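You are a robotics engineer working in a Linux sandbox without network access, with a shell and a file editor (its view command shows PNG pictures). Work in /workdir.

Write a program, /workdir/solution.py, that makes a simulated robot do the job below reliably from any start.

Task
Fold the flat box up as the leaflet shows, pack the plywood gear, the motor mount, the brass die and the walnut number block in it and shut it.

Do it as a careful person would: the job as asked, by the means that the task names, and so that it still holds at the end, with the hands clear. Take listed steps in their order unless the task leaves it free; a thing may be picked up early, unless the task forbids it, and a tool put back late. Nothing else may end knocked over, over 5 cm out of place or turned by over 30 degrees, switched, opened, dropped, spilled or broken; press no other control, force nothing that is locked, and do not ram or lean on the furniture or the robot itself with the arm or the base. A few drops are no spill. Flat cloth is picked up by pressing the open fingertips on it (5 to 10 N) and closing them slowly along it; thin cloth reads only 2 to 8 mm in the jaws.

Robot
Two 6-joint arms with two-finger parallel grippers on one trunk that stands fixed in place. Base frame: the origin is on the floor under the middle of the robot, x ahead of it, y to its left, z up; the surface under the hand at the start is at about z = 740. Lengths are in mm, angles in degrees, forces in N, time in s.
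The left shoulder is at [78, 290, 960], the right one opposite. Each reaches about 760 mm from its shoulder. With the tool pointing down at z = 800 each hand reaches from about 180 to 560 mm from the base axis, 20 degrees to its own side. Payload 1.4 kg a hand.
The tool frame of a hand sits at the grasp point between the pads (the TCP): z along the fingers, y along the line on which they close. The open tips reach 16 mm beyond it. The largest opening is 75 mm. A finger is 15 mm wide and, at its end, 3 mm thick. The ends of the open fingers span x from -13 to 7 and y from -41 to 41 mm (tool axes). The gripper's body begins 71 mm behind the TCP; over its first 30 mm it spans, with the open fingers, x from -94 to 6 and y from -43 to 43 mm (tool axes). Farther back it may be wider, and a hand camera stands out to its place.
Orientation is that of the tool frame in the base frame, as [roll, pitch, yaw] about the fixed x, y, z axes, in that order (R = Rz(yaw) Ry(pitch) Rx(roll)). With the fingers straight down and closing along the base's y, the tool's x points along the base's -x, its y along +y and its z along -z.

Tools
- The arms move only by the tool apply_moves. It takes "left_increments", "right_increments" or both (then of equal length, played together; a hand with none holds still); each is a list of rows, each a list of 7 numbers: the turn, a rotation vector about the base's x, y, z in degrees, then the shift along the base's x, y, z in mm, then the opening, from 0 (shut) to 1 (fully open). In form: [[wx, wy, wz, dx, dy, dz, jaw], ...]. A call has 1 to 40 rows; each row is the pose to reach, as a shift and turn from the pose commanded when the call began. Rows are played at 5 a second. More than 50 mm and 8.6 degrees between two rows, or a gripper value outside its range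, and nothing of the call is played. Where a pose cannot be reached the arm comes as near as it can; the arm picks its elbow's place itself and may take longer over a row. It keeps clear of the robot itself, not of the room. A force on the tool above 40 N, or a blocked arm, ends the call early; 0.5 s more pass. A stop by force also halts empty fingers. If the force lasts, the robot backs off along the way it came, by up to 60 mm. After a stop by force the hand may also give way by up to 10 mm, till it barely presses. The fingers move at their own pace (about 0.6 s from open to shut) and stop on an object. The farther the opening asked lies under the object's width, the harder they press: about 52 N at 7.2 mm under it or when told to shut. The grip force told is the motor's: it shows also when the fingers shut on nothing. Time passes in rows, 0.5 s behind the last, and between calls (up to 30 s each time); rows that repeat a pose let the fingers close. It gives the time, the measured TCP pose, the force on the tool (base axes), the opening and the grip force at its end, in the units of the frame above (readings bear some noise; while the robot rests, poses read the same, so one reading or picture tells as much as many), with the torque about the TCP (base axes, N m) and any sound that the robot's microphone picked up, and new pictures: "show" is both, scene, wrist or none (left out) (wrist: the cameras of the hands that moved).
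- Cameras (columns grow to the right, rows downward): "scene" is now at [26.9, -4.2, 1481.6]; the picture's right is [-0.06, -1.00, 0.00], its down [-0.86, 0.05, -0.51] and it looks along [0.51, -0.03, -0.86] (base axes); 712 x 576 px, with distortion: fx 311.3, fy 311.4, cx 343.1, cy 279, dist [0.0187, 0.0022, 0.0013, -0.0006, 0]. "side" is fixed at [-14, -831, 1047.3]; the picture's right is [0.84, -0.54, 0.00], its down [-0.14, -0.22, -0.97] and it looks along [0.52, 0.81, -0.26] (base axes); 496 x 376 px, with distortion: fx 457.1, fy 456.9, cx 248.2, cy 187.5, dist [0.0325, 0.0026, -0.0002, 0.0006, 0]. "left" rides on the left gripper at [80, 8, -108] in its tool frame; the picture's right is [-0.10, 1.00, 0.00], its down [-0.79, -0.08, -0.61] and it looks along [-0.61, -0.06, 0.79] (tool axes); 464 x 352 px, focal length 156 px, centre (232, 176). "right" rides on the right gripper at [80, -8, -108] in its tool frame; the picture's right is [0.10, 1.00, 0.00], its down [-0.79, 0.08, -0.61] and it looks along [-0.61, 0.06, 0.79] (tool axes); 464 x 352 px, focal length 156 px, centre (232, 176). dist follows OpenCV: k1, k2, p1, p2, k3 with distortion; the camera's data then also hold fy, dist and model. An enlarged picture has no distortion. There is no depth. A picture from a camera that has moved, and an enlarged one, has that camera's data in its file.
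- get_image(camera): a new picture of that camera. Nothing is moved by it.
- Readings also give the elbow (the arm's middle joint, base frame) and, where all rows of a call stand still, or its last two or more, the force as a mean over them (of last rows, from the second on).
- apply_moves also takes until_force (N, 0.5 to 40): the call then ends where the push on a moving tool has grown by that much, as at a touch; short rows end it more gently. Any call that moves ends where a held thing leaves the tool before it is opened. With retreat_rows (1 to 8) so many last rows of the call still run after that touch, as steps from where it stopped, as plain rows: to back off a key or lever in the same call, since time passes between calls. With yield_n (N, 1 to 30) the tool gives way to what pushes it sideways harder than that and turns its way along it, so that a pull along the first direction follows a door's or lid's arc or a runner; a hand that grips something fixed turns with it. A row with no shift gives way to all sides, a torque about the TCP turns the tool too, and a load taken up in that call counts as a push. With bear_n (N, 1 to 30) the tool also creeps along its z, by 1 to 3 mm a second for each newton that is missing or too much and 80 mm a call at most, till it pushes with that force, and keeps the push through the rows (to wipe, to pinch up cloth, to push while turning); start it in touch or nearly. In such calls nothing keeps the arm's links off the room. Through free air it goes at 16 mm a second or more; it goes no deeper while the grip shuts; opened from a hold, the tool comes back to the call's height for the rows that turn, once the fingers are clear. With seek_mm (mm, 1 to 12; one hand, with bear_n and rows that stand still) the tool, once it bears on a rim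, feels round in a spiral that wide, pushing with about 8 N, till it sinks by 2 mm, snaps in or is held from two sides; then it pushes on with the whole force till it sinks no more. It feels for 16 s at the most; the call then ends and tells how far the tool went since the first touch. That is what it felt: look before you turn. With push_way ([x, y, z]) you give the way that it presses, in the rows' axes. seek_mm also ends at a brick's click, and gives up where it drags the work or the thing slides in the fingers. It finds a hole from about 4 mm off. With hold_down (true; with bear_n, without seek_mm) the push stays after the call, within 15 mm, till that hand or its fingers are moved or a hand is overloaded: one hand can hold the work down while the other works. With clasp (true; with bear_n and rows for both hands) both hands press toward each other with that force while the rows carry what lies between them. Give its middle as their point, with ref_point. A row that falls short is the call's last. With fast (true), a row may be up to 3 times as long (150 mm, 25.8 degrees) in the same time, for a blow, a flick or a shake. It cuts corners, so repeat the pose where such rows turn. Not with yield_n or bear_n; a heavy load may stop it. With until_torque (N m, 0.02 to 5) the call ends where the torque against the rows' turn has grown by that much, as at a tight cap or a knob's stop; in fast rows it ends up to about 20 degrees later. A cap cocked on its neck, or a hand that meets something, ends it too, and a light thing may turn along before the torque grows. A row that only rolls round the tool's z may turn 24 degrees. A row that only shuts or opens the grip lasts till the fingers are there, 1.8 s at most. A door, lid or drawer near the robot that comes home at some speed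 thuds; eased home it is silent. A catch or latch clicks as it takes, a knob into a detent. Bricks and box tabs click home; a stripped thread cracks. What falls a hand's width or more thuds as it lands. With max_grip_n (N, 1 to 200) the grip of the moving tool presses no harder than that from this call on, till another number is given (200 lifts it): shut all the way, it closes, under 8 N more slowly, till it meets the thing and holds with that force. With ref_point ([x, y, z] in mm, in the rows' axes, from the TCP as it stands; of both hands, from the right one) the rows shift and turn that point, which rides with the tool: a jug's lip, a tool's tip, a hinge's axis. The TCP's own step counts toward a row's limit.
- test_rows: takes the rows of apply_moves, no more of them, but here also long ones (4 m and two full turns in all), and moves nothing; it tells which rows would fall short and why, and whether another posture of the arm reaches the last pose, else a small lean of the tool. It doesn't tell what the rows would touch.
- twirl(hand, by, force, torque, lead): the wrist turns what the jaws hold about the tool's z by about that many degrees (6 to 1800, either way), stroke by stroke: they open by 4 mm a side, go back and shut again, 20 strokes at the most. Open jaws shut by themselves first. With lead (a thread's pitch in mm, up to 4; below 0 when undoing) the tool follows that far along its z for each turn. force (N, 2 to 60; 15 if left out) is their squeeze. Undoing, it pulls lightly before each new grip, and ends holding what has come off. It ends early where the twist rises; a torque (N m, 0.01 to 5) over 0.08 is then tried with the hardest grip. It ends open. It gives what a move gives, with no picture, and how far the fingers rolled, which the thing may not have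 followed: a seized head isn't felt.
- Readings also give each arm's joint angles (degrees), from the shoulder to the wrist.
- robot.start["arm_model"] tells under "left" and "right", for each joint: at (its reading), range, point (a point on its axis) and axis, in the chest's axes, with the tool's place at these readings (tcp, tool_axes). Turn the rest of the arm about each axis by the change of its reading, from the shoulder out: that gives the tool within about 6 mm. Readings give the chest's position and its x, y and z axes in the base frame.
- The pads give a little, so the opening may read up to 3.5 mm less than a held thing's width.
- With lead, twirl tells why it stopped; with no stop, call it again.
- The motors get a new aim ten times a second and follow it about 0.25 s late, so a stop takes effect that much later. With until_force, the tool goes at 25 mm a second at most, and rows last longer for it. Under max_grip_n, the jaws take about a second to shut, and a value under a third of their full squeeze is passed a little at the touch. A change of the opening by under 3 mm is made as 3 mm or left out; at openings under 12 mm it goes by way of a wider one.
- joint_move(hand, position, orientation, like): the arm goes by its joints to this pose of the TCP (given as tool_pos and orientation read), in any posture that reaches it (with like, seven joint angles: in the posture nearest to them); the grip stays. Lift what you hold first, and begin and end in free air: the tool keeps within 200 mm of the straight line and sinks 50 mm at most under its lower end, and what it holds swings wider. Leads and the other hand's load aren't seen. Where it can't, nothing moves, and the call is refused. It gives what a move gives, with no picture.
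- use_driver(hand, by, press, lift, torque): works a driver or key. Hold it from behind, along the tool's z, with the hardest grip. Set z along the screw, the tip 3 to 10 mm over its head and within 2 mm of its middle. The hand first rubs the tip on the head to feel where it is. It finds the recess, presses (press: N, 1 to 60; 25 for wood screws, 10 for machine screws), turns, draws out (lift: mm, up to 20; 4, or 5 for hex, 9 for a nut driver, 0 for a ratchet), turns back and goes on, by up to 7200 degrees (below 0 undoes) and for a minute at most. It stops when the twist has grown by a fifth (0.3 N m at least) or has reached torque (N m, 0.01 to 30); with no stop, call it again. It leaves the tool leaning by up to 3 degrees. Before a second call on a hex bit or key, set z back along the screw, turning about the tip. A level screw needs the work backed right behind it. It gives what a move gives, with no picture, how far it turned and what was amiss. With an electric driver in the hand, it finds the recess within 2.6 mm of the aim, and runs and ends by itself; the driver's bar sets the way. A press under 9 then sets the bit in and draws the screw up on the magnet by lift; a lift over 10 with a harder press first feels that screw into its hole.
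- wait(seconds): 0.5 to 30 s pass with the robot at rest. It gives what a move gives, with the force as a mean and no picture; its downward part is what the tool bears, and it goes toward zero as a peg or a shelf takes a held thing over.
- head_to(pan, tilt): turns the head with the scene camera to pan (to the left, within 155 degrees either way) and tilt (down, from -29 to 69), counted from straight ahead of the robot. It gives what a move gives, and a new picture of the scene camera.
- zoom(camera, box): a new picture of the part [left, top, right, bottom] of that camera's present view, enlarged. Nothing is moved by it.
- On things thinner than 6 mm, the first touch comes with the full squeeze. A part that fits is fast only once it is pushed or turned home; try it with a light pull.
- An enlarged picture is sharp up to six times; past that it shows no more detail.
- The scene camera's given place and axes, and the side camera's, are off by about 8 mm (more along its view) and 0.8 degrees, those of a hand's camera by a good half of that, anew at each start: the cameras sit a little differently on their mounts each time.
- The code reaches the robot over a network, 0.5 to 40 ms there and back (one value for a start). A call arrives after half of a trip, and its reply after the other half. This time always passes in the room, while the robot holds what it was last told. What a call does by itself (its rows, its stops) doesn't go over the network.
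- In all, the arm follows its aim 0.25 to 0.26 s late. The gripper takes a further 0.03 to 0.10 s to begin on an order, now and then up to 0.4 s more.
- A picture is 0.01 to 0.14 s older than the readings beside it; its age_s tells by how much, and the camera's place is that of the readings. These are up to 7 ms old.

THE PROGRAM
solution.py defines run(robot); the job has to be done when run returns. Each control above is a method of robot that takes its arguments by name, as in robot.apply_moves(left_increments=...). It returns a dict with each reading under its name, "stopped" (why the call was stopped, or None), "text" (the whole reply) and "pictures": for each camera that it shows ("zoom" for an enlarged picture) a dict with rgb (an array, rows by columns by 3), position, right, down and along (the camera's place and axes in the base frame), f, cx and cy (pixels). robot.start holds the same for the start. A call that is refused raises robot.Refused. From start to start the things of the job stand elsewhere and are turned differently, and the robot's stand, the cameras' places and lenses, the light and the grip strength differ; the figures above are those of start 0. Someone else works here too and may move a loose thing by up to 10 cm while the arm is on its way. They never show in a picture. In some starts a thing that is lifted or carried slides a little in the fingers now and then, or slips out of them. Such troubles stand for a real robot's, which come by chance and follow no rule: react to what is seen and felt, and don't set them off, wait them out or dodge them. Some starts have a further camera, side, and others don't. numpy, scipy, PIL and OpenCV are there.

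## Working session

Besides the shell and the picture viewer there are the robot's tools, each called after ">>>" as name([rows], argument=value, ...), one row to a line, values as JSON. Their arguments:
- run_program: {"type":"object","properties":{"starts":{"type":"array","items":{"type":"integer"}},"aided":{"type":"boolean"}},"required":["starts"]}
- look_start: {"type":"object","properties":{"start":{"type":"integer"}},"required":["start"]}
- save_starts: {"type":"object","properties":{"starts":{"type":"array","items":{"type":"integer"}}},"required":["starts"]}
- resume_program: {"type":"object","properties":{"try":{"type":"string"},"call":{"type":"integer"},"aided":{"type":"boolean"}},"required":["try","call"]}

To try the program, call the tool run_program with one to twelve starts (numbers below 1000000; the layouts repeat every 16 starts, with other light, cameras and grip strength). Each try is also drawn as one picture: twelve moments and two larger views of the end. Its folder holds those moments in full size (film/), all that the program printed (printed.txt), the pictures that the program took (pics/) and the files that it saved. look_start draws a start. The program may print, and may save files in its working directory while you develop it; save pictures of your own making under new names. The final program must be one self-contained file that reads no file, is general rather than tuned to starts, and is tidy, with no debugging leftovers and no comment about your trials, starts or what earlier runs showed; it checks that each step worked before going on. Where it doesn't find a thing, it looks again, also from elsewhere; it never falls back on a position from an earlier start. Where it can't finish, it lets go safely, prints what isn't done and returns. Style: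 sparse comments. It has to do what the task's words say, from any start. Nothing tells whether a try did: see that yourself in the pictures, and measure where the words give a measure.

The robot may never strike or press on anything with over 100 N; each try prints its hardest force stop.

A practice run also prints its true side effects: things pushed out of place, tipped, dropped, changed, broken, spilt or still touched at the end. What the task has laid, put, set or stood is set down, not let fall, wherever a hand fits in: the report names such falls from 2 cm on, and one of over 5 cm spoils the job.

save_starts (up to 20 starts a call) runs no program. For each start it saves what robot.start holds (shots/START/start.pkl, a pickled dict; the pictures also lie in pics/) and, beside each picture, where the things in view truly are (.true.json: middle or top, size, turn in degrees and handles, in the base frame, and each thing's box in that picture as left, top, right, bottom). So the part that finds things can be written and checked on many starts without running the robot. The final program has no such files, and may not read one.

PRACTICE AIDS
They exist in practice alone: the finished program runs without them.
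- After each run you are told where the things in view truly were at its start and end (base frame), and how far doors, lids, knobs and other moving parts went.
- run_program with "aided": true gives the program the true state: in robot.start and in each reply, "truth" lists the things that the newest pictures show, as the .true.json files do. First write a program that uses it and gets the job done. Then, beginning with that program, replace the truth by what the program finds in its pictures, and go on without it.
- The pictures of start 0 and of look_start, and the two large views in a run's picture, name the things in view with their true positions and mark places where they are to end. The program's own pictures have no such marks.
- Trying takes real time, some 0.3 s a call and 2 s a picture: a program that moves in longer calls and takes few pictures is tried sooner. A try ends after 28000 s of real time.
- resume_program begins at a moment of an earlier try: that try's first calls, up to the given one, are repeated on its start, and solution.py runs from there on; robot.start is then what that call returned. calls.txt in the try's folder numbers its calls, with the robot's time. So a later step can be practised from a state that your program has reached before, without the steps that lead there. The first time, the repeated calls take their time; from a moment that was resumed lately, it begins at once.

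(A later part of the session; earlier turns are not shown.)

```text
truly, at the start (base frame, mm): flat box middle [455.0, -164.0, 741.0], turned 149.0 degrees; plywood gear middle [494.0, 286.0, 749.0], turned -112.0 degrees; flat box inside top [454.0, -166.0, 743.0], turned 149.0 degrees; motor mount middle [550.0, 135.0, 748.0], turned -143.0 degrees; brass die middle [316.0, 102.0, 748.0], turned 78.0 degrees; walnut number block middle [585.0, 236.0, 749.0], turned -119.0 degrees; flat box right side middle [359.0, -106.0, 741.0], turned to 0.0 degrees (shut 90.0, open 0.0); flat box right front ear middle [415.0, -14.0, 741.0], turned to -0.0 degrees (shut 90.0, open 0.0); flat box right back ear middle [304.0, -197.0, 741.0], turned to 0.0 degrees (shut 90.0, open 0.0); flat box front wall middle [511.0, -73.0, 741.0], turned to -0.0 degrees (shut 90.0, open 0.0); flat box back wall middle [399.0, -256.0, 741.0], turned to -0.0 degrees (shut 90.0, open 0.0); carriage middle [355.0, 285.0, 754.0], turned -79.0 degrees; flat box wall top middle [526.0, -48.0, 741.0], turned to -0.0 degrees (shut 90.0, open 0.0); flat box right lid wing middle [257.0, -292.0, 741.0], turned to 0.0 degrees (shut 90.0, open 0.0); flat box inner wall middle [541.0, -24.0, 741.0], turned to -0.0 degrees (shut 90.0, open 0.0); flat box lid middle [346.0, -343.0, 741.0], turned to 0.0 degrees (shut 90.0, open 0.0)
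truly, at the end (base frame, mm): flat box middle [396.0, -92.0, 741.0], turned 172.0 degrees; plywood gear middle [435.0, -77.0, 752.0], turned 135.0 degrees; flat box inside top [395.0, -93.0, 743.0], turned 172.0 degrees; motor mount middle [348.0, -130.0, 751.0], turned 171.0 degrees; brass die middle [363.0, -63.0, 751.0], turned -15.0 degrees; walnut number block middle [419.0, -136.0, 752.0], turned 172.0 degrees; carriage middle [355.0, 285.0, 754.0], turned -79.0 degrees; flat box back wall middle [384.0, -173.0, 767.0], turned to 87.4 degrees (shut 90.0, open 0.0); flat box left back ear middle [442.0, -178.0, 767.0], turned to 89.4 degrees (shut 90.0, open 0.0); flat box right back ear middle [327.0, -161.0, 767.0], turned to 89.4 degrees (shut 90.0, open 0.0); flat box lid middle [395.0, -99.0, 794.0], turned to 91.2 degrees (shut 90.0, open 0.0); flat box left lid wing middle [475.0, -107.0, 775.0], turned to 92.4 degrees (shut 90.0, open 0.0); flat box right lid wing middle [315.0, -83.0, 775.0], turned to 93.3 degrees (shut 90.0, open 0.0); flat box left side middle [481.0, -104.0, 767.0], turned to 89.5 degrees (shut 90.0, open 0.0); flat box right side middle [310.0, -79.0, 767.0], turned to 89.5 degrees (shut 90.0, open 0.0); flat box wall top middle [407.0, -14.0, 793.0], turned to 79.5 degrees (shut 90.0, open 0.0)
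truly, parts that move: flat box right side turns from 90 (shut) to 0 (open) degrees: 0 at the start, 0 to 135.4 on the way, 89.5 at the end; flat box right front ear turns from 90 (shut) to 0 (open) degrees: -0 at the start, -2 to 145.2 on the way, 89.6 at the end; flat box right back ear turns from 90 (shut) to 0 (open) degrees: 0 at the start, -2 to 155.2 on the way, 89.4 at the end; flat box front wall turns from 90 (shut) to 0 (open) degrees: -0 at the start, -0.3 to 91.7 on the way, 89.5 at the end; flat box back wall turns from 90 (shut) to 0 (open) degrees: -0 at the start, -0.3 to 90.5 on the way, 87.4 at the end; flat box wall top turns from 90 (shut) to 0 (open) degrees: -0 at the start, -0 to 80.6 on the way, 79.5 at the end; flat box right lid wing turns from 90 (shut) to 0 (open) degrees: 0 at the start, 0 to 156.7 on the way, 93.3 at the end; flat box inner wall turns from 90 (shut) to 0 (open) degrees: -0 at the start, -0 to 123.1 on the way, 99.6 at the end
finished

start 124: the program ran to its end; ended at 228 s after 127 calls; force stops 0; side effects: none; picture: runs/089_start124/film.png
truly, at the start (base frame, mm): flat box middle [261.0, -146.0, 741.0], turned 138.0 degrees; plywood gear middle [512.0, -20.0, 749.0], turned 159.0 degrees; flat box inside top [260.0, -147.0, 743.0], turned 138.0 degrees; motor mount middle [647.0, 228.0, 748.0], turned -50.0 degrees; brass die middle [655.0, 27.0, 748.0], turned 125.0 degrees; walnut number block middle [381.0, 106.0, 749.0], turned 80.0 degrees; flat box front wall middle [332.0, -65.0, 741.0], turned to -0.0 degrees (shut 90.0, open 0.0); flat box left side middle [345.0, -220.0, 741.0], turned to 0.0 degrees (shut 90.0, open 0.0); flat box wall top middle [352.0, -44.0, 741.0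], turned to -0.0 degrees (shut 90.0, open 0.0); flat box left front ear middle [416.0, -139.0, 741.0], turned to -0.0 degrees (shut 90.0, open 0.0); flat box right front ear middle [249.0, 9.0, 741.0], turned to -0.0 degrees (shut 90.0, open 0.0); flat box inner wall middle [370.0, -22.0, 741.0], turned to -0.0 degrees (shut 90.0, open 0.0); flat box right side middle [177.0, -71.0, 741.0], turned to 0.0 degrees (shut 90.0, open 0.0); flat box back wall middle [190.0, -226.0, 741.0], turned to -0.0 degrees (shut 90.0, open 0.0); flat box left back ear middle [274.0, -300.0, 741.0], turned to 0.0 degrees (shut 90.0, open 0.0); carriage middle [523.0, 163.0, 754.0], turned -124.0 degrees
truly, at the end (base frame, mm): flat box middle [262.0, -147.0, 741.0], turned 138.0 degrees; plywood gear middle [512.0, -20.0, 749.0], turned 159.0 degrees; flat box inside top [261.0, -148.0, 743.0], turned 138.0 degrees; motor mount middle [647.0, 228.0, 748.0], turned -50.0 degrees; brass die middle [655.0, 27.0, 748.0], turned 125.0 degrees; walnut number block middle [381.0, 106.0, 749.0], turned 80.0 degrees; box leaflet middle [446.0, -496.0, 873.0], turned -132.0 degrees; flat box left side middle [341.0, -217.0, 759.0], turned to 43.4 degrees (shut 90.0, open 0.0); flat box left back ear middle [270.0, -297.0, 759.0], turned to 0.0 degrees (shut 90.0, open 0.0); flat box left front ear middle [412.0, -136.0, 759.0], turned to 0.0 degrees (shut 90.0, open 0.0); flat box left lid wing middle [197.0, -374.0, 742.0], turned to 0.0 degrees (shut 90.0, open 0.0); carriage middle [523.0, 163.0, 754.0], turned -124.0 degrees; flat box back wall middle [191.0, -227.0, 741.0], turned to 0.0 degrees (shut 90.0, open 0.0); flat box lid middle [123.0, -304.0, 741.0], turned to -0.0 degrees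 (shut 90.0, open 0.0); flat box front wall middle [333.0, -67.0, 742.0], turned to 0.3 degrees (shut 90.0, open 0.0); flat box wall top middle [352.0, -45.0, 742.0], turned to -0.0 degrees (shut 90.0, open 0.0)
truly, parts that move: flat box front wall turns from 90 (shut) to 0 (open) degrees: -0 at the start, -0 to 0.3 on the way, 0.3 at the end; flat box left side turns from 90 (shut) to 0 (open) degrees: 0 at the start, 0 to 86.6 on the way, 43.4 at the end; flat box wall top turns from 90 (shut) to 0 (open) degrees: -0 at the start, -0 to -0 on the way, -0 at the end; flat box left front ear turns from 90 (shut) to 0 (open) degrees: -0 at the start, -0 to -0 on the way, 0 at the end; flat box right front ear turns from 90 (shut) to 0 (open) degrees: -0 at the start, -0 to -0 on the way, 0 at the end; flat box inner wall turns from 90 (shut) to 0 (open) degrees: -0 at the start, -0 to -0 on the way, -0 at the end; flat box right side turns from 90 (shut) to 0 (open) degrees: 0 at the start, 0 to 0 on the way, -0 at the end; flat box back wall turns from 90 (shut) to 0 (open) degrees: -0 at the start, -0 to -0 on the way, 0 at the end
trouble the motor mount is not to be seen

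start 126: the program ran to its end; ended at 1188 s after 587 calls; force stops 1, the hardest at 40 N; side effects: none; picture: runs/089_start126/film.png
truly, at the start (base frame, mm): flat box middle [325.0, -154.0, 741.0], turned 123.0 degrees; plywood gear middle [702.0, 154.0, 749.0], turned 101.0 degrees; flat box inside top [324.0, -155.0, 743.0], turned 123.0 degrees; motor mount middle [558.0, -33.0, 748.0], turned 109.0 degrees; brass die middle [504.0, 60.0, 748.0], turned 18.0 degrees; walnut number block middle [713.0, -9.0, 749.0], turned 27.0 degrees; flat box left side middle [387.0, -248.0, 741.0], turned to 0.0 degrees (shut 90.0, open 0.0); flat box back wall middle [236.0, -213.0, 741.0], turned to -0.0 degrees (shut 90.0, open 0.0); flat box left back ear middle [297.0, -307.0, 741.0], turned to 0.0 degrees (shut 90.0, open 0.0); flat box front wall middle [415.0, -96.0, 741.0], turned to -0.0 degrees (shut 90.0, open 0.0); flat box left front ear middle [477.0, -189.0, 741.0], turned to -0.0 degrees (shut 90.0, open 0.0); flat box right side middle [264.0, -60.0, 741.0], turned to -0.0 degrees (shut 90.0, open 0.0); flat box wall top middle [439.0, -80.0, 741.0], turned to -0.0 degrees (shut 90.0, open 0.0); flat box right back ear middle [175.0, -119.0, 741.0], turned to 0.0 degrees (shut 90.0, open 0.0); flat box right front ear middle [354.0, -2.0, 741.0], turned to -0.0 degrees (shut 90.0, open 0.0); flat box lid middle [150.0, -269.0, 741.0], turned to -0.0 degrees (shut 90.0, open 0.0)
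truly, at the end (base frame, mm): flat box middle [392.0, -78.0, 741.0], turned 166.0 degrees; plywood gear middle [431.0, -70.0, 752.0], turned 40.0 degrees; flat box inside top [391.0, -79.0, 743.0], turned 166.0 degrees; motor mount middle [359.0, -43.0, 751.0], turned 78.0 degrees; brass die middle [420.0, -127.0, 751.0], turned -106.0 degrees; walnut number block middle [356.0, -102.0, 752.0], turned 168.0 degrees; flat box back wall middle [372.0, -158.0, 767.0], turned to 87.4 degrees (shut 90.0, open 0.0); flat box left back ear middle [430.0, -168.0, 767.0], turned to 89.4 degrees (shut 90.0, open 0.0); box leaflet middle [613.0, -401.0, 873.0], turned -134.0 degrees; flat box right back ear middle [317.0, -140.0, 767.0], turned to 89.6 degrees (shut 90.0, open 0.0); flat box lid middle [390.0, -85.0, 794.0], turned to 91.3 degrees (shut 90.0, open 0.0); flat box left lid wing middle [470.0, -100.0, 774.0], turned to 93.0 degrees (shut 90.0, open 0.0); flat box left side middle [476.0, -98.0, 767.0], turned to 89.5 degrees (shut 90.0, open 0.0); flat box right lid wing middle [311.0, -62.0, 774.0], turned to 88.8 degrees (shut 90.0, open 0.0); flat box right side middle [308.0, -57.0, 767.0], turned to 89.5 degrees (shut 90.0, open 0.0); carriage middle [594.0, 163.0, 754.0], turned -124.0 degrees
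truly, parts that move: flat box left side turns from 90 (shut) to 0 (open) degrees: 0 at the start, 0 to 140.9 on the way, 89.5 at the end; flat box back wall turns from 90 (shut) to 0 (open) degrees: -0 at the start, -0.4 to 90.5 on the way, 87.4 at the end; flat box left back ear turns from 90 (shut) to 0 (open) degrees: 0 at the start, -10.1 to 156.9 on the way, 89.4 at the end; flat box front wall turns from 90 (shut) to 0 (open) degrees: -0 at the start, -0.3 to 91 on the way, 89.5 at the end; flat box left front ear turns from 90 (shut) to 0 (open) degrees: -0 at the start, -9.9 to 141 on the way, 89.6 at the end; flat box right side turns from 90 (shut) to 0 (open) degrees: -0 at the start, -0 to 140.7 on the way, 89.5 at the end; flat box wall top turns from 90 (shut) to 0 (open) degrees: -0 at the start, -0.1 to 80.2 on the way, 79.3 at the end; flat box right back ear turns from 90 (shut) to 0 (open) degrees: 0 at the start, -9.6 to 154.6 on the way, 89.6 at the end
finished

start 138: the program ran to its end; ended at 1277 s after 611 calls; force stops 0; side effects: none; picture: runs/089_start138/film.png
truly, at the start (base frame, mm): flat box middle [323.0, -173.0, 741.0], turned 138.0 degrees; plywood gear middle [554.0, 11.0, 749.0], turned 29.0 degrees; flat box inside top [322.0, -174.0, 743.0], turned 138.0 degrees; motor mount middle [667.0, -63.0, 748.0], turned 62.0 degrees; brass die middle [580.0, -116.0, 748.0], turned 37.0 degrees; walnut number block middle [675.0, 75.0, 749.0], turned 173.0 degrees; flat box right front ear middle [311.0, -18.0, 741.0], turned to -0.0 degrees (shut 90.0, open 0.0); flat box inner wall middle [433.0, -50.0, 741.0], turned to -0.0 degrees (shut 90.0, open 0.0); flat box wall top middle [414.0, -71.0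, 741.0], turned to -0.0 degrees (shut 90.0, open 0.0); carriage middle [523.0, 163.0, 754.0], turned -124.0 degrees; flat box left back ear middle [335.0, -327.0, 741.0], turned to 0.0 degrees (shut 90.0, open 0.0); flat box front wall middle [395.0, -93.0, 741.0], turned to -0.0 degrees (shut 90.0, open 0.0); flat box left side middle [406.0, -248.0, 741.0], turned to 0.0 degrees (shut 90.0, open 0.0); flat box back wall middle [251.0, -253.0, 741.0], turned to -0.0 degrees (shut 90.0, open 0.0); flat box right side middle [239.0, -98.0, 741.0], turned to 0.0 degrees (shut 90.0, open 0.0); flat box left lid wing middle [257.0, -399.0, 741.0], turned to 0.0 degrees (shut 90.0, open 0.0)
truly, at the end (base frame, mm): flat box middle [396.0, -90.0, 741.0], turned 167.0 degrees; plywood gear middle [366.0, -61.0, 752.0], turned 28.0 degrees; flat box inside top [396.0, -92.0, 743.0], turned 167.0 degrees; motor mount middle [416.0, -135.0, 751.0], turned -13.0 degrees; brass die middle [436.0, -79.0, 751.0], turned 35.0 degrees; walnut number block middle [354.0, -120.0, 752.0], turned 77.0 degrees; box leaflet middle [478.0, -492.0, 873.0], turned -140.0 degrees; flat box left back ear middle [436.0, -180.0, 767.0], turned to 89.5 degrees (shut 90.0, open 0.0); flat box back wall middle [378.0, -171.0, 767.0], turned to 87.5 degrees (shut 90.0, open 0.0); flat box right back ear middle [322.0, -154.0, 767.0], turned to 89.4 degrees (shut 90.0, open 0.0); flat box lid middle [395.0, -97.0, 794.0], turned to 91.5 degrees (shut 90.0, open 0.0); flat box left lid wing middle [475.0, -112.0, 774.0], turned to 91.8 degrees (shut 90.0, open 0.0); carriage middle [523.0, 163.0, 754.0], turned -124.0 degrees; flat box left side middle [481.0, -110.0, 767.0], turned to 89.5 degrees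 (shut 90.0, open 0.0); flat box right lid wing middle [317.0, -76.0, 774.0], turned to 92.8 degrees (shut 90.0, open 0.0); flat box right side middle [312.0, -71.0, 767.0], turned to 89.5 degrees (shut 90.0, open 0.0)
truly, parts that move: flat box right front ear turns from 90 (shut) to 0 (open) degrees: -0 at the start, -2.6 to 145 on the way, 89.6 at the end; flat box inner wall turns from 90 (shut) to 0 (open) degrees: -0 at the start, -0 to 124.7 on the way, 100.3 at the end; flat box wall top turns from 90 (shut) to 0 (open) degrees: -0 at the start, -0.1 to 79.7 on the way, 78.7 at the end; flat box left back ear turns from 90 (shut) to 0 (open) degrees: 0 at the start, -2.5 to 157.9 on the way, 89.5 at the end; flat box front wall turns from 90 (shut) to 0 (open) degrees: -0 at the start, -0.3 to 94 on the way, 89.6 at the end; flat box left side turns from 90 (shut) to 0 (open) degrees: 0 at the start, 0 to 135.7 on the way, 89.5 at the end; flat box back wall turns from 90 (shut) to 0 (open) degrees: -0 at the start, -0.6 to 90.5 on the way, 87.5 at the end; flat box right side turns from 90 (shut) to 0 (open) degrees: 0 at the start, 0 to 135.7 on the way, 89.5 at the end
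finished

start 116: the program ran to its end; ended at 1283 s after 622 calls; force stops 1, the hardest at 40 N; side effects: none; picture: runs/089_start116/film.png
truly, at the start (base frame, mm): flat box middle [263.0, -170.0, 741.0], turned 140.0 degrees; plywood gear middle [624.0, -113.0, 749.0], turned 99.0 degrees; flat box inside top [262.0, -171.0, 743.0], turned 140.0 degrees; motor mount middle [544.0, 0.0, 748.0], turned -147.0 degrees; brass die middle [555.0, -229.0, 748.0], turned -13.0 degrees; walnut number block middle [715.0, -1.0, 749.0], turned 55.0 degrees; flat box right front ear middle [246.0, -16.0, 741.0], turned to -0.0 degrees (shut 90.0, open 0.0); flat box left side middle [349.0, -242.0, 741.0], turned to 0.0 degrees (shut 90.0, open 0.0); flat box left back ear middle [280.0, -324.0, 741.0], turned to 0.0 degrees (shut 90.0, open 0.0); flat box inner wall middle [368.0, -44.0, 741.0], turned to -0.0 degrees (shut 90.0, open 0.0); flat box wall top middle [350.0, -66.0, 741.0], turned to -0.0 degrees (shut 90.0, open 0.0); flat box front wall middle [332.0, -88.0, 741.0], turned to -0.0 degrees (shut 90.0, open 0.0); flat box right side middle [177.0, -98.0, 741.0], turned to -0.0 degrees (shut 90.0, open 0.0); flat box left front ear middle [418.0, -159.0, 741.0], turned to -0.0 degrees (shut 90.0, open 0.0); flat box left lid wing middle [204.0, -398.0, 741.0], turned to 0.0 degrees (shut 90.0, open 0.0); flat box back wall middle [194.0, -252.0, 741.0], turned to -0.0 degrees (shut 90.0, open 0.0)
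truly, at the end (base frame, mm): flat box middle [369.0, -164.0, 741.0], turned -180.0 degrees; plywood gear middle [345.0, -136.0, 752.0], turned 79.0 degrees; flat box inside top [369.0, -166.0, 743.0], turned -180.0 degrees; motor mount middle [405.0, -200.0, 751.0], turned 91.0 degrees; brass die middle [333.0, -199.0, 751.0], turned -101.0 degrees; walnut number block middle [410.0, -134.0, 752.0], turned 90.0 degrees; flat box back wall middle [370.0, -247.0, 767.0], turned to 87.4 degrees (shut 90.0, open 0.0); flat box left back ear middle [428.0, -242.0, 767.0], turned to 89.4 degrees (shut 90.0, open 0.0); flat box right back ear middle [311.0, -243.0, 767.0], turned to 89.4 degrees (shut 90.0, open 0.0); flat box lid middle [369.0, -171.0, 794.0], turned to 91.1 degrees (shut 90.0, open 0.0); flat box left lid wing middle [451.0, -167.0, 775.0], turned to 91.4 degrees (shut 90.0, open 0.0); flat box right lid wing middle [288.0, -168.0, 775.0], turned to 92.2 degrees (shut 90.0, open 0.0); flat box left side middle [456.0, -164.0, 767.0], turned to 89.5 degrees (shut 90.0, open 0.0); flat box right side middle [282.0, -165.0, 767.0], turned to 89.5 degrees (shut 90.0, open 0.0); flat box wall top middle [369.0, -86.0, 793.0], turned to 79.3 degrees (shut 90.0, open 0.0); box leaflet middle [538.0, -540.0, 873.0], turned -136.0 degrees
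truly, parts that move: flat box right front ear turns from 90 (shut) to 0 (open) degrees: -0 at the start, -4.5 to 148.5 on the way, 89.6 at the end; flat box left side turns from 90 (shut) to 0 (open) degrees: 0 at the start, 0 to 140.9 on the way, 89.5 at the end; flat box left back ear turns from 90 (shut) to 0 (open) degrees: 0 at the start, -10.1 to 152.4 on the way, 89.4 at the end; flat box inner wall turns from 90 (shut) to 0 (open) degrees: -0 at the start, -0 to 121.6 on the way, 99.8 at the end; flat box wall top turns from 90 (shut) to 0 (open) degrees: -0 at the start, -2.3 to 80 on the way, 79.3 at the end; flat box front wall turns from 90 (shut) to 0 (open) degrees: -0 at the start, -1.7 to 94.1 on the way, 89.5 at the end; flat box right side turns from 90 (shut) to 0 (open) degrees: -0 at the start, -0 to 137.8 on the way, 89.5 at the end; flat box left front ear turns from 90 (shut) to 0 (open) degrees: -0 at the start, -9.9 to 146.6 on the way, 89.6 at the end
finished

start 114: the program ran to its end; ended at 1252 s after 609 calls; force stops 0; side effects: none; picture: runs/089_start114/film.png
truly, at the start (base frame, mm): flat box middle [268.0, -203.0, 741.0], turned 160.0 degrees; plywood gear middle [465.0, -12.0, 749.0], turned -94.0 degrees; flat box inside top [267.0, -205.0, 743.0], turned 160.0 degrees; motor mount middle [577.0, 38.0, 748.0], turned 51.0 degrees; brass die middle [614.0, 110.0, 748.0], turned -97.0 degrees; walnut number block middle [670.0, 26.0, 749.0], turned -101.0 degrees; flat box left front ear middle [410.0, -141.0, 741.0], turned to -0.0 degrees (shut 90.0, open 0.0); flat box left side middle [373.0, -242.0, 741.0], turned to 0.0 degrees (shut 90.0, open 0.0); flat box front wall middle [305.0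, -103.0, 741.0], turned to -0.0 degrees (shut 90.0, open 0.0); flat box wall top middle [315.0, -76.0, 741.0], turned to -0.0 degrees (shut 90.0, open 0.0); flat box inner wall middle [325.0, -49.0, 741.0], turned to -0.0 degrees (shut 90.0, open 0.0); flat box left back ear middle [336.0, -342.0, 741.0], turned to 0.0 degrees (shut 90.0, open 0.0); flat box back wall middle [231.0, -304.0, 741.0], turned to -0.0 degrees (shut 90.0, open 0.0); flat box right front ear middle [200.0, -64.0, 741.0], turned to -0.0 degrees (shut 90.0, open 0.0); flat box right side middle [163.0, -164.0, 741.0], turned to 0.0 degrees (shut 90.0, open 0.0); carriage middle [523.0, 163.0, 754.0], turned -124.0 degrees
truly, at the end (base frame, mm): flat box middle [397.0, -72.0, 741.0], turned 167.0 degrees; plywood gear middle [365.0, -40.0, 752.0], turned -133.0 degrees; flat box inside top [397.0, -74.0, 743.0], turned 167.0 degrees; motor mount middle [433.0, -60.0, 751.0], turned 76.0 degrees; brass die middle [359.0, -105.0, 751.0], turned -163.0 degrees; walnut number block middle [417.0, -121.0, 752.0], turned -103.0 degrees; box leaflet middle [528.0, -406.0, 873.0], turned -127.0 degrees; flat box back wall middle [379.0, -153.0, 767.0], turned to 87.5 degrees (shut 90.0, open 0.0); flat box left back ear middle [436.0, -162.0, 767.0], turned to 89.9 degrees (shut 90.0, open 0.0); flat box right back ear middle [323.0, -136.0, 767.0], turned to 89.8 degrees (shut 90.0, open 0.0); carriage middle [523.0, 163.0, 754.0], turned -124.0 degrees; flat box lid middle [396.0, -79.0, 794.0], turned to 91.3 degrees (shut 90.0, open 0.0); flat box left lid wing middle [475.0, -94.0, 775.0], turned to 92.8 degrees (shut 90.0, open 0.0); flat box left side middle [482.0, -92.0, 767.0], turned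 to 89.6 degrees (shut 90.0, open 0.0); flat box right lid wing middle [317.0, -58.0, 775.0], turned to 90.8 degrees (shut 90.0, open 0.0); flat box right side middle [313.0, -53.0, 767.0], turned to 89.5 degrees (shut 90.0, open 0.0)
truly, parts that move: flat box left front ear turns from 90 (shut) to 0 (open) degrees: -0 at the start, -12 to 140.8 on the way, 89.6 at the end; flat box left side turns from 90 (shut) to 0 (open) degrees: 0 at the start, 0 to 140.4 on the way, 89.6 at the end; flat box front wall turns from 90 (shut) to 0 (open) degrees: -0 at the start, -0.2 to 91.3 on the way, 89.5 at the end; flat box wall top turns from 90 (shut) to 0 (open) degrees: -0 at the start, -0.1 to 80.6 on the way, 79.9 at the end; flat box inner wall turns from 90 (shut) to 0 (open) degrees: -0 at the start, -0.1 to 122.7 on the way, 99.2 at the end; flat box left back ear turns from 90 (shut) to 0 (open) degrees: 0 at the start, -11.9 to 158.8 on the way, 89.9 at the end; flat box back wall turns from 90 (shut) to 0 (open) degrees: -0 at the start, -0.9 to 90.5 on the way, 87.5 at the end; flat box right front ear turns from 90 (shut) to 0 (open) degrees: -0 at the start, -1.6 to 148.4 on the way, 89.6 at the end
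finished

start 118: the program ran to its end; ended at 1267 s after 643 calls; force stops 1, the hardest at 40 N; side effects: none; picture: runs/089_start118/film.png
truly, at the start (base frame, mm): flat box middle [341.0, -128.0, 741.0], turned 126.0 degrees; plywood gear middle [436.0, 114.0, 749.0], turned -122.0 degrees; flat box inside top [340.0, -129.0, 743.0], turned 126.0 degrees; motor mount middle [688.0, 167.0, 748.0], turned 15.0 degrees; brass die middle [526.0, 166.0, 748.0], turned 120.0 degrees; walnut number block middle [611.0, 50.0, 749.0], turned 145.0 degrees; flat box right side middle [276.0, -37.0, 741.0], turned to 0.0 degrees (shut 90.0, open 0.0); flat box front wall middle [429.0, -66.0, 741.0], turned to -0.0 degrees (shut 90.0, open 0.0); flat box back wall middle [254.0, -191.0, 741.0], turned to -0.0 degrees (shut 90.0, open 0.0); flat box right front ear middle [364.0, 25.0, 741.0], turned to -0.0 degrees (shut 90.0, open 0.0); flat box right back ear middle [190.0, -99.0, 741.0], turned to 0.0 degrees (shut 90.0, open 0.0); flat box wall top middle [452.0, -49.0, 741.0], turned to -0.0 degrees (shut 90.0, open 0.0); flat box left side middle [407.0, -220.0, 741.0], turned to 0.0 degrees (shut 90.0, open 0.0); flat box inner wall middle [475.0, -33.0, 741.0], turned to -0.0 degrees (shut 90.0, open 0.0); flat box left front ear middle [494.0, -157.0, 741.0], turned to -0.0 degrees (shut 90.0, open 0.0); flat box left back ear middle [320.0, -281.0, 741.0], turned to 0.0 degrees (shut 90.0, open 0.0)
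truly, at the end (base frame, mm): flat box middle [409.0, -15.0, 741.0], turned 167.0 degrees; plywood gear middle [382.0, 21.0, 752.0], turned 69.0 degrees; flat box inside top [408.0, -16.0, 743.0], turned 167.0 degrees; motor mount middle [437.0, -52.0, 751.0], turned -104.0 degrees; brass die middle [444.0, 2.0, 751.0], turned 116.0 degrees; walnut number block middle [370.0, -39.0, 752.0], turned 167.0 degrees; box leaflet middle [551.0, -376.0, 873.0], turned -138.0 degrees; flat box back wall middle [390.0, -95.0, 767.0], turned to 87.4 degrees (shut 90.0, open 0.0); flat box left back ear middle [447.0, -104.0, 767.0], turned to 89.4 degrees (shut 90.0, open 0.0); flat box right back ear middle [334.0, -78.0, 767.0], turned to 89.5 degrees (shut 90.0, open 0.0); flat box wall top middle [427.0, 62.0, 793.0], turned to 79.3 degrees (shut 90.0, open 0.0); carriage middle [594.0, 233.0, 754.0], turned -124.0 degrees; flat box right front ear middle [371.0, 75.0, 767.0], turned to 89.6 degrees (shut 90.0, open 0.0); flat box front wall middle [427.0, 65.0, 767.0], turned to 89.5 degrees (shut 90.0, open 0.0); flat box lid middle [407.0, -22.0, 794.0], turned to 91.4 degrees (shut 90.0, open 0.0); flat box lid flap middle [425.0, 54.0, 774.0], turned to 88.1 degrees (shut 90.0, open 0.0)
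truly, parts that move: flat box right side turns from 90 (shut) to 0 (open) degrees: 0 at the start, 0 to 141.2 on the way, 89.5 at the end; flat box front wall turns from 90 (shut) to 0 (open) degrees: -0 at the start, -0.3 to 92.1 on the way, 89.5 at the end; flat box back wall turns from 90 (shut) to 0 (open) degrees: -0 at the start, -0.6 to 90.5 on the way, 87.4 at the end; flat box right front ear turns from 90 (shut) to 0 (open) degrees: -0 at the start, -10.4 to 149.6 on the way, 89.6 at the end; flat box right back ear turns from 90 (shut) to 0 (open) degrees: 0 at the start, -10.6 to 153.8 on the way, 89.5 at the end; flat box wall top turns from 90 (shut) to 0 (open) degrees: -0 at the start, -0 to 80.4 on the way, 79.3 at the end; flat box left side turns from 90 (shut) to 0 (open) degrees: 0 at the start, 0 to 135.9 on the way, 89.5 at the end; flat box inner wall turns from 90 (shut) to 0 (open) degrees: -0 at the start, -0.6 to 131 on the way, 99.7 at the end
finished

start 120: the program ran to its end; ended at 1309 s after 632 calls; force stops 0; side effects: none; picture: runs/089_start120/film.png
truly, at the start (base frame, mm): flat box middle [261.0, 62.0, 741.0], turned -172.0 degrees; plywood gear middle [343.0, 376.0, 749.0], turned -27.0 degrees; flat box inside top [262.0, 61.0, 743.0], turned -172.0 degrees; motor mount middle [551.0, 526.0, 748.0], turned 84.0 degrees; brass die middle [356.0, 568.0, 748.0], turned -124.0 degrees; walnut number block middle [534.0, 392.0, 749.0], turned -13.0 degrees; flat box back wall middle [276.0, -44.0, 741.0], turned to -0.0 degrees (shut 90.0, open 0.0); flat box left side middle [372.0, 77.0, 741.0], turned to 0.0 degrees (shut 90.0, open 0.0); flat box right side middle [150.0, 47.0, 741.0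], turned to -0.0 degrees (shut 90.0, open 0.0); flat box left back ear middle [387.0, -28.0, 741.0], turned to 0.0 degrees (shut 90.0, open 0.0); flat box right back ear middle [165.0, -59.0, 741.0], turned to 0.0 degrees (shut 90.0, open 0.0); flat box front wall middle [247.0, 169.0, 741.0], turned to -0.0 degrees (shut 90.0, open 0.0); flat box lid middle [290.0, -145.0, 741.0], turned to 0.0 degrees (shut 90.0, open 0.0); carriage middle [255.0, 485.0, 754.0], turned -79.0 degrees; flat box wall top middle [243.0, 197.0, 741.0], turned to -0.0 degrees (shut 90.0, open 0.0); flat box left front ear middle [358.0, 184.0, 741.0], turned to -0.0 degrees (shut 90.0, open 0.0)
truly, at the end (base frame, mm): flat box middle [374.0, -68.0, 741.0], turned 176.0 degrees; plywood gear middle [334.0, -47.0, 752.0], turned -132.0 degrees; flat box inside top [374.0, -70.0, 743.0], turned 176.0 degrees; motor mount middle [411.0, -107.0, 751.0], turned -95.0 degrees; brass die middle [403.0, -55.0, 751.0], turned 118.0 degrees; walnut number block middle [341.0, -104.0, 752.0], turned 175.0 degrees; guide rod middle [445.0, -530.0, 809.0], turned -90.0 degrees; flat box back wall middle [368.0, -151.0, 767.0], turned to 87.4 degrees (shut 90.0, open 0.0); flat box left back ear middle [427.0, -151.0, 767.0], turned to 89.4 degrees (shut 90.0, open 0.0); flat box right back ear middle [311.0, -142.0, 767.0], turned to 89.4 degrees (shut 90.0, open 0.0); carriage middle [255.0, 485.0, 754.0], turned -79.0 degrees; flat box lid middle [374.0, -75.0, 794.0], turned to 91.3 degrees (shut 90.0, open 0.0); lead screw middle [445.0, -585.0, 816.0], turned -90.0 degrees; flat box left lid wing middle [455.0, -78.0, 775.0], turned to 92.6 degrees (shut 90.0, open 0.0); flat box left side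 middle [461.0, -75.0, 767.0], turned to 89.5 degrees (shut 90.0, open 0.0); flat box right lid wing middle [293.0, -66.0, 775.0], turned to 90.7 degrees (shut 90.0, open 0.0)
truly, parts that move: flat box back wall turns from 90 (shut) to 0 (open) degrees: -0 at the start, -0.3 to 90.5 on the way, 87.4 at the end; flat box left side turns from 90 (shut) to 0 (open) degrees: 0 at the start, 0 to 135.2 on the way, 89.5 at the end; flat box right side turns from 90 (shut) to 0 (open) degrees: -0 at the start, -0 to 133 on the way, 89.5 at the end; flat box left back ear turns from 90 (shut) to 0 (open) degrees: 0 at the start, -1.7 to 151.5 on the way, 89.4 at the end; flat box right back ear turns from 90 (shut) to 0 (open) degrees: 0 at the start, -0.7 to 153.3 on the way, 89.4 at the end; flat box front wall turns from 90 (shut) to 0 (open) degrees: -0 at the start, -0.3 to 92.5 on the way, 89.6 at the end; flat box lid turns from 90 (shut) to 0 (open) degrees: 0 at the start, -0.5 to 92 on the way, 91.3 at the end; flat box wall top turns from 90 (shut) to 0 (open) degrees: -0 at the start, -0 to 79.7 on the way, 78.5 at the end
finished

start 125: the program ran to its end; ended at 1138 s after 555 calls; force stops 2, the hardest at 40 N; side effects: none; picture: runs/089_start125/film.png
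truly, at the start (base frame, mm): flat box middle [333.0, -137.0, 741.0], turned 116.0 degrees; plywood gear middle [600.0, -73.0, 749.0], turned 159.0 degrees; flat box inside top [331.0, -138.0, 743.0], turned 116.0 degrees; motor mount middle [658.0, 96.0, 748.0], turned -154.0 degrees; brass die middle [707.0, -123.0, 748.0], turned -127.0 degrees; walnut number block middle [432.0, 135.0, 749.0], turned 156.0 degrees; flat box left side middle [382.0, -238.0, 741.0], turned to 0.0 degrees (shut 90.0, open 0.0); flat box left back ear middle [286.0, -284.0, 741.0], turned to 0.0 degrees (shut 90.0, open 0.0); flat box back wall middle [237.0, -184.0, 741.0], turned to -0.0 degrees (shut 90.0, open 0.0); flat box left front ear middle [479.0, -190.0, 741.0], turned to -0.0 degrees (shut 90.0, open 0.0); flat box front wall middle [429.0, -90.0, 741.0], turned to -0.0 degrees (shut 90.0, open 0.0); box leaflet middle [504.0, -398.0, 873.0], turned -141.0 degrees; flat box right side middle [284.0, -36.0, 741.0], turned to 0.0 degrees (shut 90.0, open 0.0); flat box wall top middle [455.0, -77.0, 741.0], turned to -0.0 degrees (shut 90.0, open 0.0); flat box left lid wing middle [187.0, -322.0, 741.0], turned to 0.0 degrees (shut 90.0, open 0.0); flat box lid middle [145.0, -229.0, 741.0], turned to 0.0 degrees (shut 90.0, open 0.0)
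truly, at the end (base frame, mm): flat box middle [393.0, -11.0, 741.0], turned 166.0 degrees; plywood gear middle [413.0, -54.0, 752.0], turned -121.0 degrees; flat box inside top [392.0, -12.0, 743.0], turned 166.0 degrees; motor mount middle [426.0, 2.0, 751.0], turned 166.0 degrees; brass die middle [350.0, -42.0, 751.0], turned 155.0 degrees; walnut number block middle [362.0, 17.0, 752.0], turned 75.0 degrees; box leaflet middle [504.0, -398.0, 873.0], turned -141.0 degrees; flat box wall top middle [412.0, 66.0, 793.0], turned to 79.5 degrees (shut 90.0, open 0.0); flat box back wall middle [372.0, -91.0, 767.0], turned to 87.4 degrees (shut 90.0, open 0.0); flat box left back ear middle [430.0, -101.0, 767.0], turned to 89.4 degrees (shut 90.0, open 0.0); flat box right front ear middle [357.0, 80.0, 767.0], turned to 89.6 degrees (shut 90.0, open 0.0); carriage middle [594.0, 233.0, 754.0], turned -124.0 degrees; flat box front wall middle [413.0, 69.0, 767.0], turned to 89.5 degrees (shut 90.0, open 0.0); flat box right back ear middle [317.0, -72.0, 767.0], turned to 89.4 degrees (shut 90.0, open 0.0); flat box lid flap middle [410.0, 57.0, 775.0], turned to 88.3 degrees (shut 90.0, open 0.0); flat box inner wall middle [411.0, 62.0, 769.0], turned to 99.6 degrees (shut 90.0, open 0.0)
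truly, parts that move: flat box left side turns from 90 (shut) to 0 (open) degrees: 0 at the start, 0 to 141 on the way, 89.5 at the end; flat box left back ear turns from 90 (shut) to 0 (open) degrees: 0 at the start, -10.2 to 148.3 on the way, 89.4 at the end; flat box back wall turns from 90 (shut) to 0 (open) degrees: -0 at the start, -0.7 to 90.5 on the way, 87.4 at the end; flat box left front ear turns from 90 (shut) to 0 (open) degrees: -0 at the start, -9.9 to 144.7 on the way, 89.6 at the end; flat box front wall turns from 90 (shut) to 0 (open) degrees: -0 at the start, -0.2 to 91.6 on the way, 89.5 at the end; flat box right side turns from 90 (shut) to 0 (open) degrees: 0 at the start, 0 to 140.5 on the way, 89.5 at the end; flat box wall top turns from 90 (shut) to 0 (open) degrees: -0 at the start, -0 to 80.5 on the way, 79.5 at the end; flat box left lid wing turns from 90 (shut) to 0 (open) degrees: 0 at the start, 0 to 155.5 on the way, 92.8 at the end
finished
```

```bash
cd /workdir/dev; ls; ls ../runs | tail -15; python3 lg.py 089_start124 | tail -60
```

```text
b1.py
b2.py
belief.py
build.py
calls.py
dev.py
dry.py
ds.py
e1.py
e10.py
e2.py
e3.py
e4.py
e5.py
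e6.py
e7.py
e8.py
e9.py
ed1.py
ed2.py
ed3.py
ed4.py
ed5.py
ed6.py
ed7.py
edit.py
final_v1.py
final_v2.py
final_v3.py
fold.py
g1.py
g2.py
g3.py
g4.py
g5.py
g6.py
g7.py
h1.py
h2.py
hooks.py
kin.py
lg.py
lib.py
main.py
maps.py
mkset.py
model.py
modules.txt
motion.py
off.py
old
olib.py
pack.py
plan.py
planview.py
ps.py
r_all.py
r_res.py
r_short.py
replay.py
see.py
shape.py
sn.py
stress.py
strokes.py
survey.py
t2.py
t3.py
t4.py
t5.py
t6.py
t7.py
t8.py
t9.py
v079
v087
vision.py
watch.py
087_start98
087_start99
088_start89
089_start114
089_start115
089_start116
089_start117
089_start118
089_start120
089_start121
089_start123
089_start124
089_start125
089_start126
089_start138
 locT
46 t106 surveyed 250 -143 48 e-11 3 0.1 | leaflet 363 -424 gear 500 -20 die 644 26 block 372 105 7018 512 164
47 t106 s46 prise side- R 13 13 m53 g0 s- 25/26 @56 scene mount no
56 t128 s55 prise side- R 13 13 m62 g0 s- 43/43 @65 scene mount no
65 t142 no way for [ prise side+ bend side- ]
65 t142 relocate prise side+  @66 scene mount no @70 scene mount no @71 scene mount no @72 scene mount no @74 L mount no @75 L mount no @76 scene mount no @77 scene mount no @78 scene mount no @81 scene mount no @82 scene mount no @83 scene mount no @85 R mount no @86 R mount no @87 scene mount no @88 scene mount no @89 scene mount no @92 scene mount no @93 scene mount no @94 scene mount no @96 L mount no @97 L mount no @98 scene mount no @99 scene mount no @100 scene mount no @103 scene mount no @104 scene mount no @105 scene mount no @107 R mount no @108 R mount no @109 scene mount no @110 scene mount no @111 scene mount no @114 scene mount no @115 scene mount no @116 scene mount no @118 L mount no @119 L mount no @120 scene mount no @121 scene mount no @122 scene mount no STAGE MISHAP Trouble the mount is not to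 be seen ['fold_up', 'relocate', 'relocate', 'seek']
TROUBLE the mount is not to be seen [ persist call fold_up relocate relocate seek ]
end 227.5 { front : 0 s- : 43 top : 0 fe- : 0 fe+ : 0 inner : 0 s+ : 0 back : 0 be- : 0 lid : 0 w- : 0 be+ : 0} 
```

```bash
cd /workdir/dev; wc -l *.py | tail -60; cat survey.py
```

```text
    24 e7.py
    26 e8.py
    12 e9.py
    93 ed1.py
    36 ed2.py
    32 ed3.py
    91 ed4.py
    49 ed5.py
    19 ed6.py
    44 ed7.py
     6 edit.py
  2394 final_v1.py
  2444 final_v2.py
  2464 final_v3.py
   274 fold.py
    10 g1.py
    12 g2.py
    22 g3.py
    26 g4.py
    10 g5.py
    18 g6.py
    11 g7.py
    15 h1.py
     8 h2.py
   108 hooks.py
   102 kin.py
    16 lg.py
    24 lib.py
    13 main.py
    20 maps.py
    26 mkset.py
    96 model.py
   201 motion.py
    33 off.py
    22 olib.py
   349 pack.py
   285 plan.py
    18 planview.py
    33 ps.py
     2 r_all.py
     6 r_res.py
     3 r_short.py
    30 replay.py
     9 see.py
   134 shape.py
     5 sn.py
    30 stress.py
   269 strokes.py
   146 survey.py
     6 t2.py
    11 t3.py
    25 t4.py
     9 t5.py
    20 t6.py
    24 t7.py
     8 t8.py
     6 t9.py
   208 vision.py
   273 watch.py
 11324 total


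PARTS = {'plywood gear': vec(51, 51, 18), 'motor mount': vec(56, 40, 16), 'brass die': vec(34, 34, 16),
         'walnut number block': vec(58, 36, 18)}
ROUND = 'plywood gear', 'brass die'
# Ranges of tint and hue.
PART_COLOURS = {'motor mount': (-0.18, 0.25, -0.05, 0.06), 'brass die': (0.5, 1.6, 0.04, 0.2),
                'walnut number block': (0.35, 1.1, -0.17, -0.045)}
LEAFLET, LEAFLET_SLOPE = vec(420, 335), 63


def find_table(views):
    """The table's top as a block, with x pointing away from the robot, and the walls at its other edges.
    An edge that is out of view is taken to leave room for the arms at rest."""
    grid = plan_grid((450, 0), 1100, 5, TABLE_Z)
    px = views[-1].project(grid)
    table, inside = views[-1].sample(np.max([view.table for view in views], 0), px) > 0.5, views[-1].inside(px)
    labels = ndimage.label(ndimage.binary_opening(table, iterations=2))[0]
    table = (labels > 0) & (np.bincount(labels.ravel())[labels] > 200)
    rim = table & ~ndimage.binary_erosion(table)
    points, clear = grid[rim], ndimage.binary_erosion(inside, iterations=3)[rim]
    ways = turns(2, np.arange(0, 360, 0.5))[:, :, 0]
    reach = points @ ways.T
    ends = np.quantile(reach, 0.995, 0)
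    support = (np.abs(reach[clear] - ends + 3) < 6).sum(0)
    sides = support.reshape(4, -1).sum(0).argmax() + 180 * np.arange(4)
    sides = np.roll(sides, 2 - ends[sides].argmin())
    T = pose(rz(sides[0] / 2), (0, 0, TABLE_Z))
    walls = {'wall %d' % k: (pose(rz(i / 2), ways[i] * max(ends[i], 560 * (support[i] < 20))), vec(0, -2000, 0), vec(500, 2000, 2500))
             for k, i in enumerate(sides) if k != 2}
    return (T, np.r_[-ends[sides[2:]], -500], np.r_[ends[sides[:2]], 500]), walls


def find_leaflet(views, table):
    """The leaflet leans away from the robot. Gives it as a block, and the share of its outline that shows."""
    view = views[-1]
    blue = np.max([v.table for v in views], 0)
    bright = np.median(view.light[view.table > 0.5]) * 1.2
    paper = np.max([between(v.tint, -0.05, 0.3, 0.06) * (v.light > bright) for v in views], 0) * (1 - blue)
    half = LEAFLET[0] / 2
    rim = np.array([(x, 0, 0, -1) for x in np.linspace(-half, half, 22)[1:-1]]
                   + [(s * half, y, s, 0) for s in (-1, 1) for y in np.arange(10, 160, 20)])

    def scores(places, heading, off):
        R = rz(heading - 90) @ rx(LEAFLET_SLOPE)
        inner, outer = (view.project(places[..., None, :] + (rim[:, :2] + k * rim[:, 2:]) @ R[:, :2].T) for k in (-off, off))
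        return (view.sample(paper, inner) * (0.1 + view.sample(blue, outer)) - view.sample(blue, inner)).mean(-1)

    best = 0, np.degrees(np.arctan2(table[0][1, 0], table[0][0, 0])), 600, -100
    for span, cell, turn in ((500, 12, 25), (15, 3, 5)):
        grid, middle, best = plan_grid(best[2:], span, cell, TABLE_Z).reshape(-1, 3), best[1], (-np.inf,)
        for heading in middle + np.linspace(-turn, turn, 11):
            score = scores(grid, heading, cell + 3)
            best = max(best, (score.max(), heading, *grid[score.argmax(), :2]))
    T = pose(rz(best[1] - 90) @ rx(LEAFLET_SLOPE), (*best[2:], TABLE_Z))
    return (T, vec(-half, 0, -150), vec(half, LEAFLET[1], 0)), best[0]


def find_things(view, table, known, height=28):
    """Low blocks round the small, coloured things on the table, apart from the outlines that are known."""
    mask = np.zeros(view.size[::-1], np.uint8)
    for corners in known:
        view.fill(mask, corners, 1)
    grid = plan_grid((450, 0), 900, 3, TABLE_Z)
    px = view.project(grid)
    coloured = ((np.abs(view.tint) > 0.25) | (view.hue > 0.1)) * (1 - view.table)
    foot, top = (ndimage.binary_fill_holes(view.sample(coloured, view.project(grid + z * UP)) > 0.5) for z in (0, height - 4))
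    foot &= (block_gap(apply(inv(table[0]), grid), *table[1:]) < -10) & ~ndimage.binary_dilation(view.sample(mask, px), iterations=5)
    labels = ndimage.label(ndimage.binary_opening(foot & top, iterations=3))[0]
    things = []
    for number, window in enumerate(ndimage.find_objects(labels), 1):
        centre, size, turn = cv2.minAreaRect(np.float32(grid[window][labels[window] == number][:, :2]))
        if max(size) < 190:
            half = vec(*size, 0) / 2 + (3, 3, 0)
            things.append((pose(rz(turn), (*centre, TABLE_Z)), -half, half + height * UP))
    return things


def top_of(block):
    T, low, high = block
    return apply(T, [(x, y, high[2]) for x, y in (low[:2], (high[0], low[1]), high[:2], (low[0], high[1]))])


def is_gone(view, block):
    """Whether the bare table shows where something lay."""
    T, low, high = block
    points = plan_grid((0, 0), 0.6 * high[:2], 3, high[2] / 2).reshape(-1, 3)
    return view.sample(view.table, view.project(apply(T, points))).mean() > 0.6


def part_face(name, points):
    """How much of its colour a part's top face has at these points of its own plane."""
    x, y = np.abs(points[..., 0]), np.abs(points[..., 1])
    radius, half = np.hypot(x, y), PARTS[name] / 2
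    if name == 'brass die':
        depth = half[0] - radius
    else:
        depth = np.minimum(half[0] - x, half[1] - y)
        depth = np.minimum(depth, radius - 11 if name == 'motor mount' else np.maximum(np.maximum(x - 20, y - 5), 0.2))
    return np.clip(depth / 2 + 0.5, 0, 1)


def find_gear(view, centre, span, floor):
    """Plywood has nearly the card's colour, so the gear is known by its ring of fourteen teeth."""
    for span, cell in ((span, 2), (6, 1)):
        patch = plan_grid((0, 0), 28, cell, 0) @ (1, 1j, 0)
        grid = plan_grid(centre[:2], span + 28, cell, floor + PARTS['plywood gear'][2])
        light = np.log(view.sample(view.light, view.project(grid)) + 8)
        fine = np.clip(light - cv2.GaussianBlur(light, (0, 0), 3.5 / cell), -0.2, 0.2)
        ring = np.exp(-((np.abs(patch) - 23.7) / 2.3) ** 2)
        wave = ring * np.exp(14j * np.angle(patch))
        even, odd, power = (cv2.matchTemplate(image, np.float32(weights / ring.sum()), cv2.TM_CCORR)
                            for image, weights in ((fine, wave.real), (fine, wave.imag), (fine ** 2, ring)))
        score = 1.6 * np.hypot(even, odd) / np.sqrt(power + 2e-4)
        i, j = np.unravel_index(score.argmax(), score.shape)
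        centre = grid[i + len(patch) // 2, j + len(patch) // 2]
    return pose(p=(*centre[:2], floor)), score[i, j]


def find_part(view, name, centre, span, floor=TABLE_Z):
    """The pose of a part's underside within span of a place, and how well it matches (1 at best).
    Much else is grey, so the mount has to fit more closely."""
    if name == 'plywood gear':
        return find_gear(view, centre, span, floor)
    size, colours = PARTS[name], PART_COLOURS[name]
    like = between(view.tint, *colours[:2], 0.1) * between(view.hue, *colours[2:], 0.025)
    best = 0, 0, *centre[:2]
    step = 180 if name in ROUND else 12
    yaws, lean = np.arange(0, 180, step), np.zeros(2)
    for span, cell in ((span, 2), (6, 1)):
        patch = plan_grid((0, 0), np.hypot(*size[:2]) / 2 + 3, cell, 0)
        grid = plan_grid(best[2:], span + patch.max(), cell, floor + size[2])
        px = view.project(grid)
        light = view.sample(view.light, px) + 1
        image = view.sample(like, px) * light / cv2.dilate(cv2.blur(light, (5, 5)), np.ones((24 // cell,) * 2, np.uint8))
        best = (-np.inf,)
        for yaw in yaws:
            top, *sides = (part_face(name, (patch - np.r_[k * lean, 0]) @ rz(yaw)) for k in (0, 0.3, 0.6, 0.9))
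            template = np.float32(np.maximum(top, 0.4 * np.max(sides, 0)))
            score = cv2.matchTemplate(image, template, cv2.TM_CCOEFF_NORMED)
            score *= np.clip(cv2.matchTemplate(image, template, cv2.TM_CCORR) / template.sum() / 0.4, 0, 1)
            i, j = np.unravel_index(score.argmax(), score.shape)
            best = max(best, (score[i, j], yaw, *grid[i + len(patch) // 2, j + len(patch) // 2, :2]))
        ray = view.T[:3, 3] - (*best[2:], floor + size[2])
        yaws, lean = best[1] + np.linspace(-0.7, 0.7, 9) * step, ray[:2] / (ray[2] + size[2]) * size[2]
    return pose(rz(best[1]), (*best[2:], floor)), 1 - (1 - best[0]) * (2.1 if name == 'motor mount' else 1)
```

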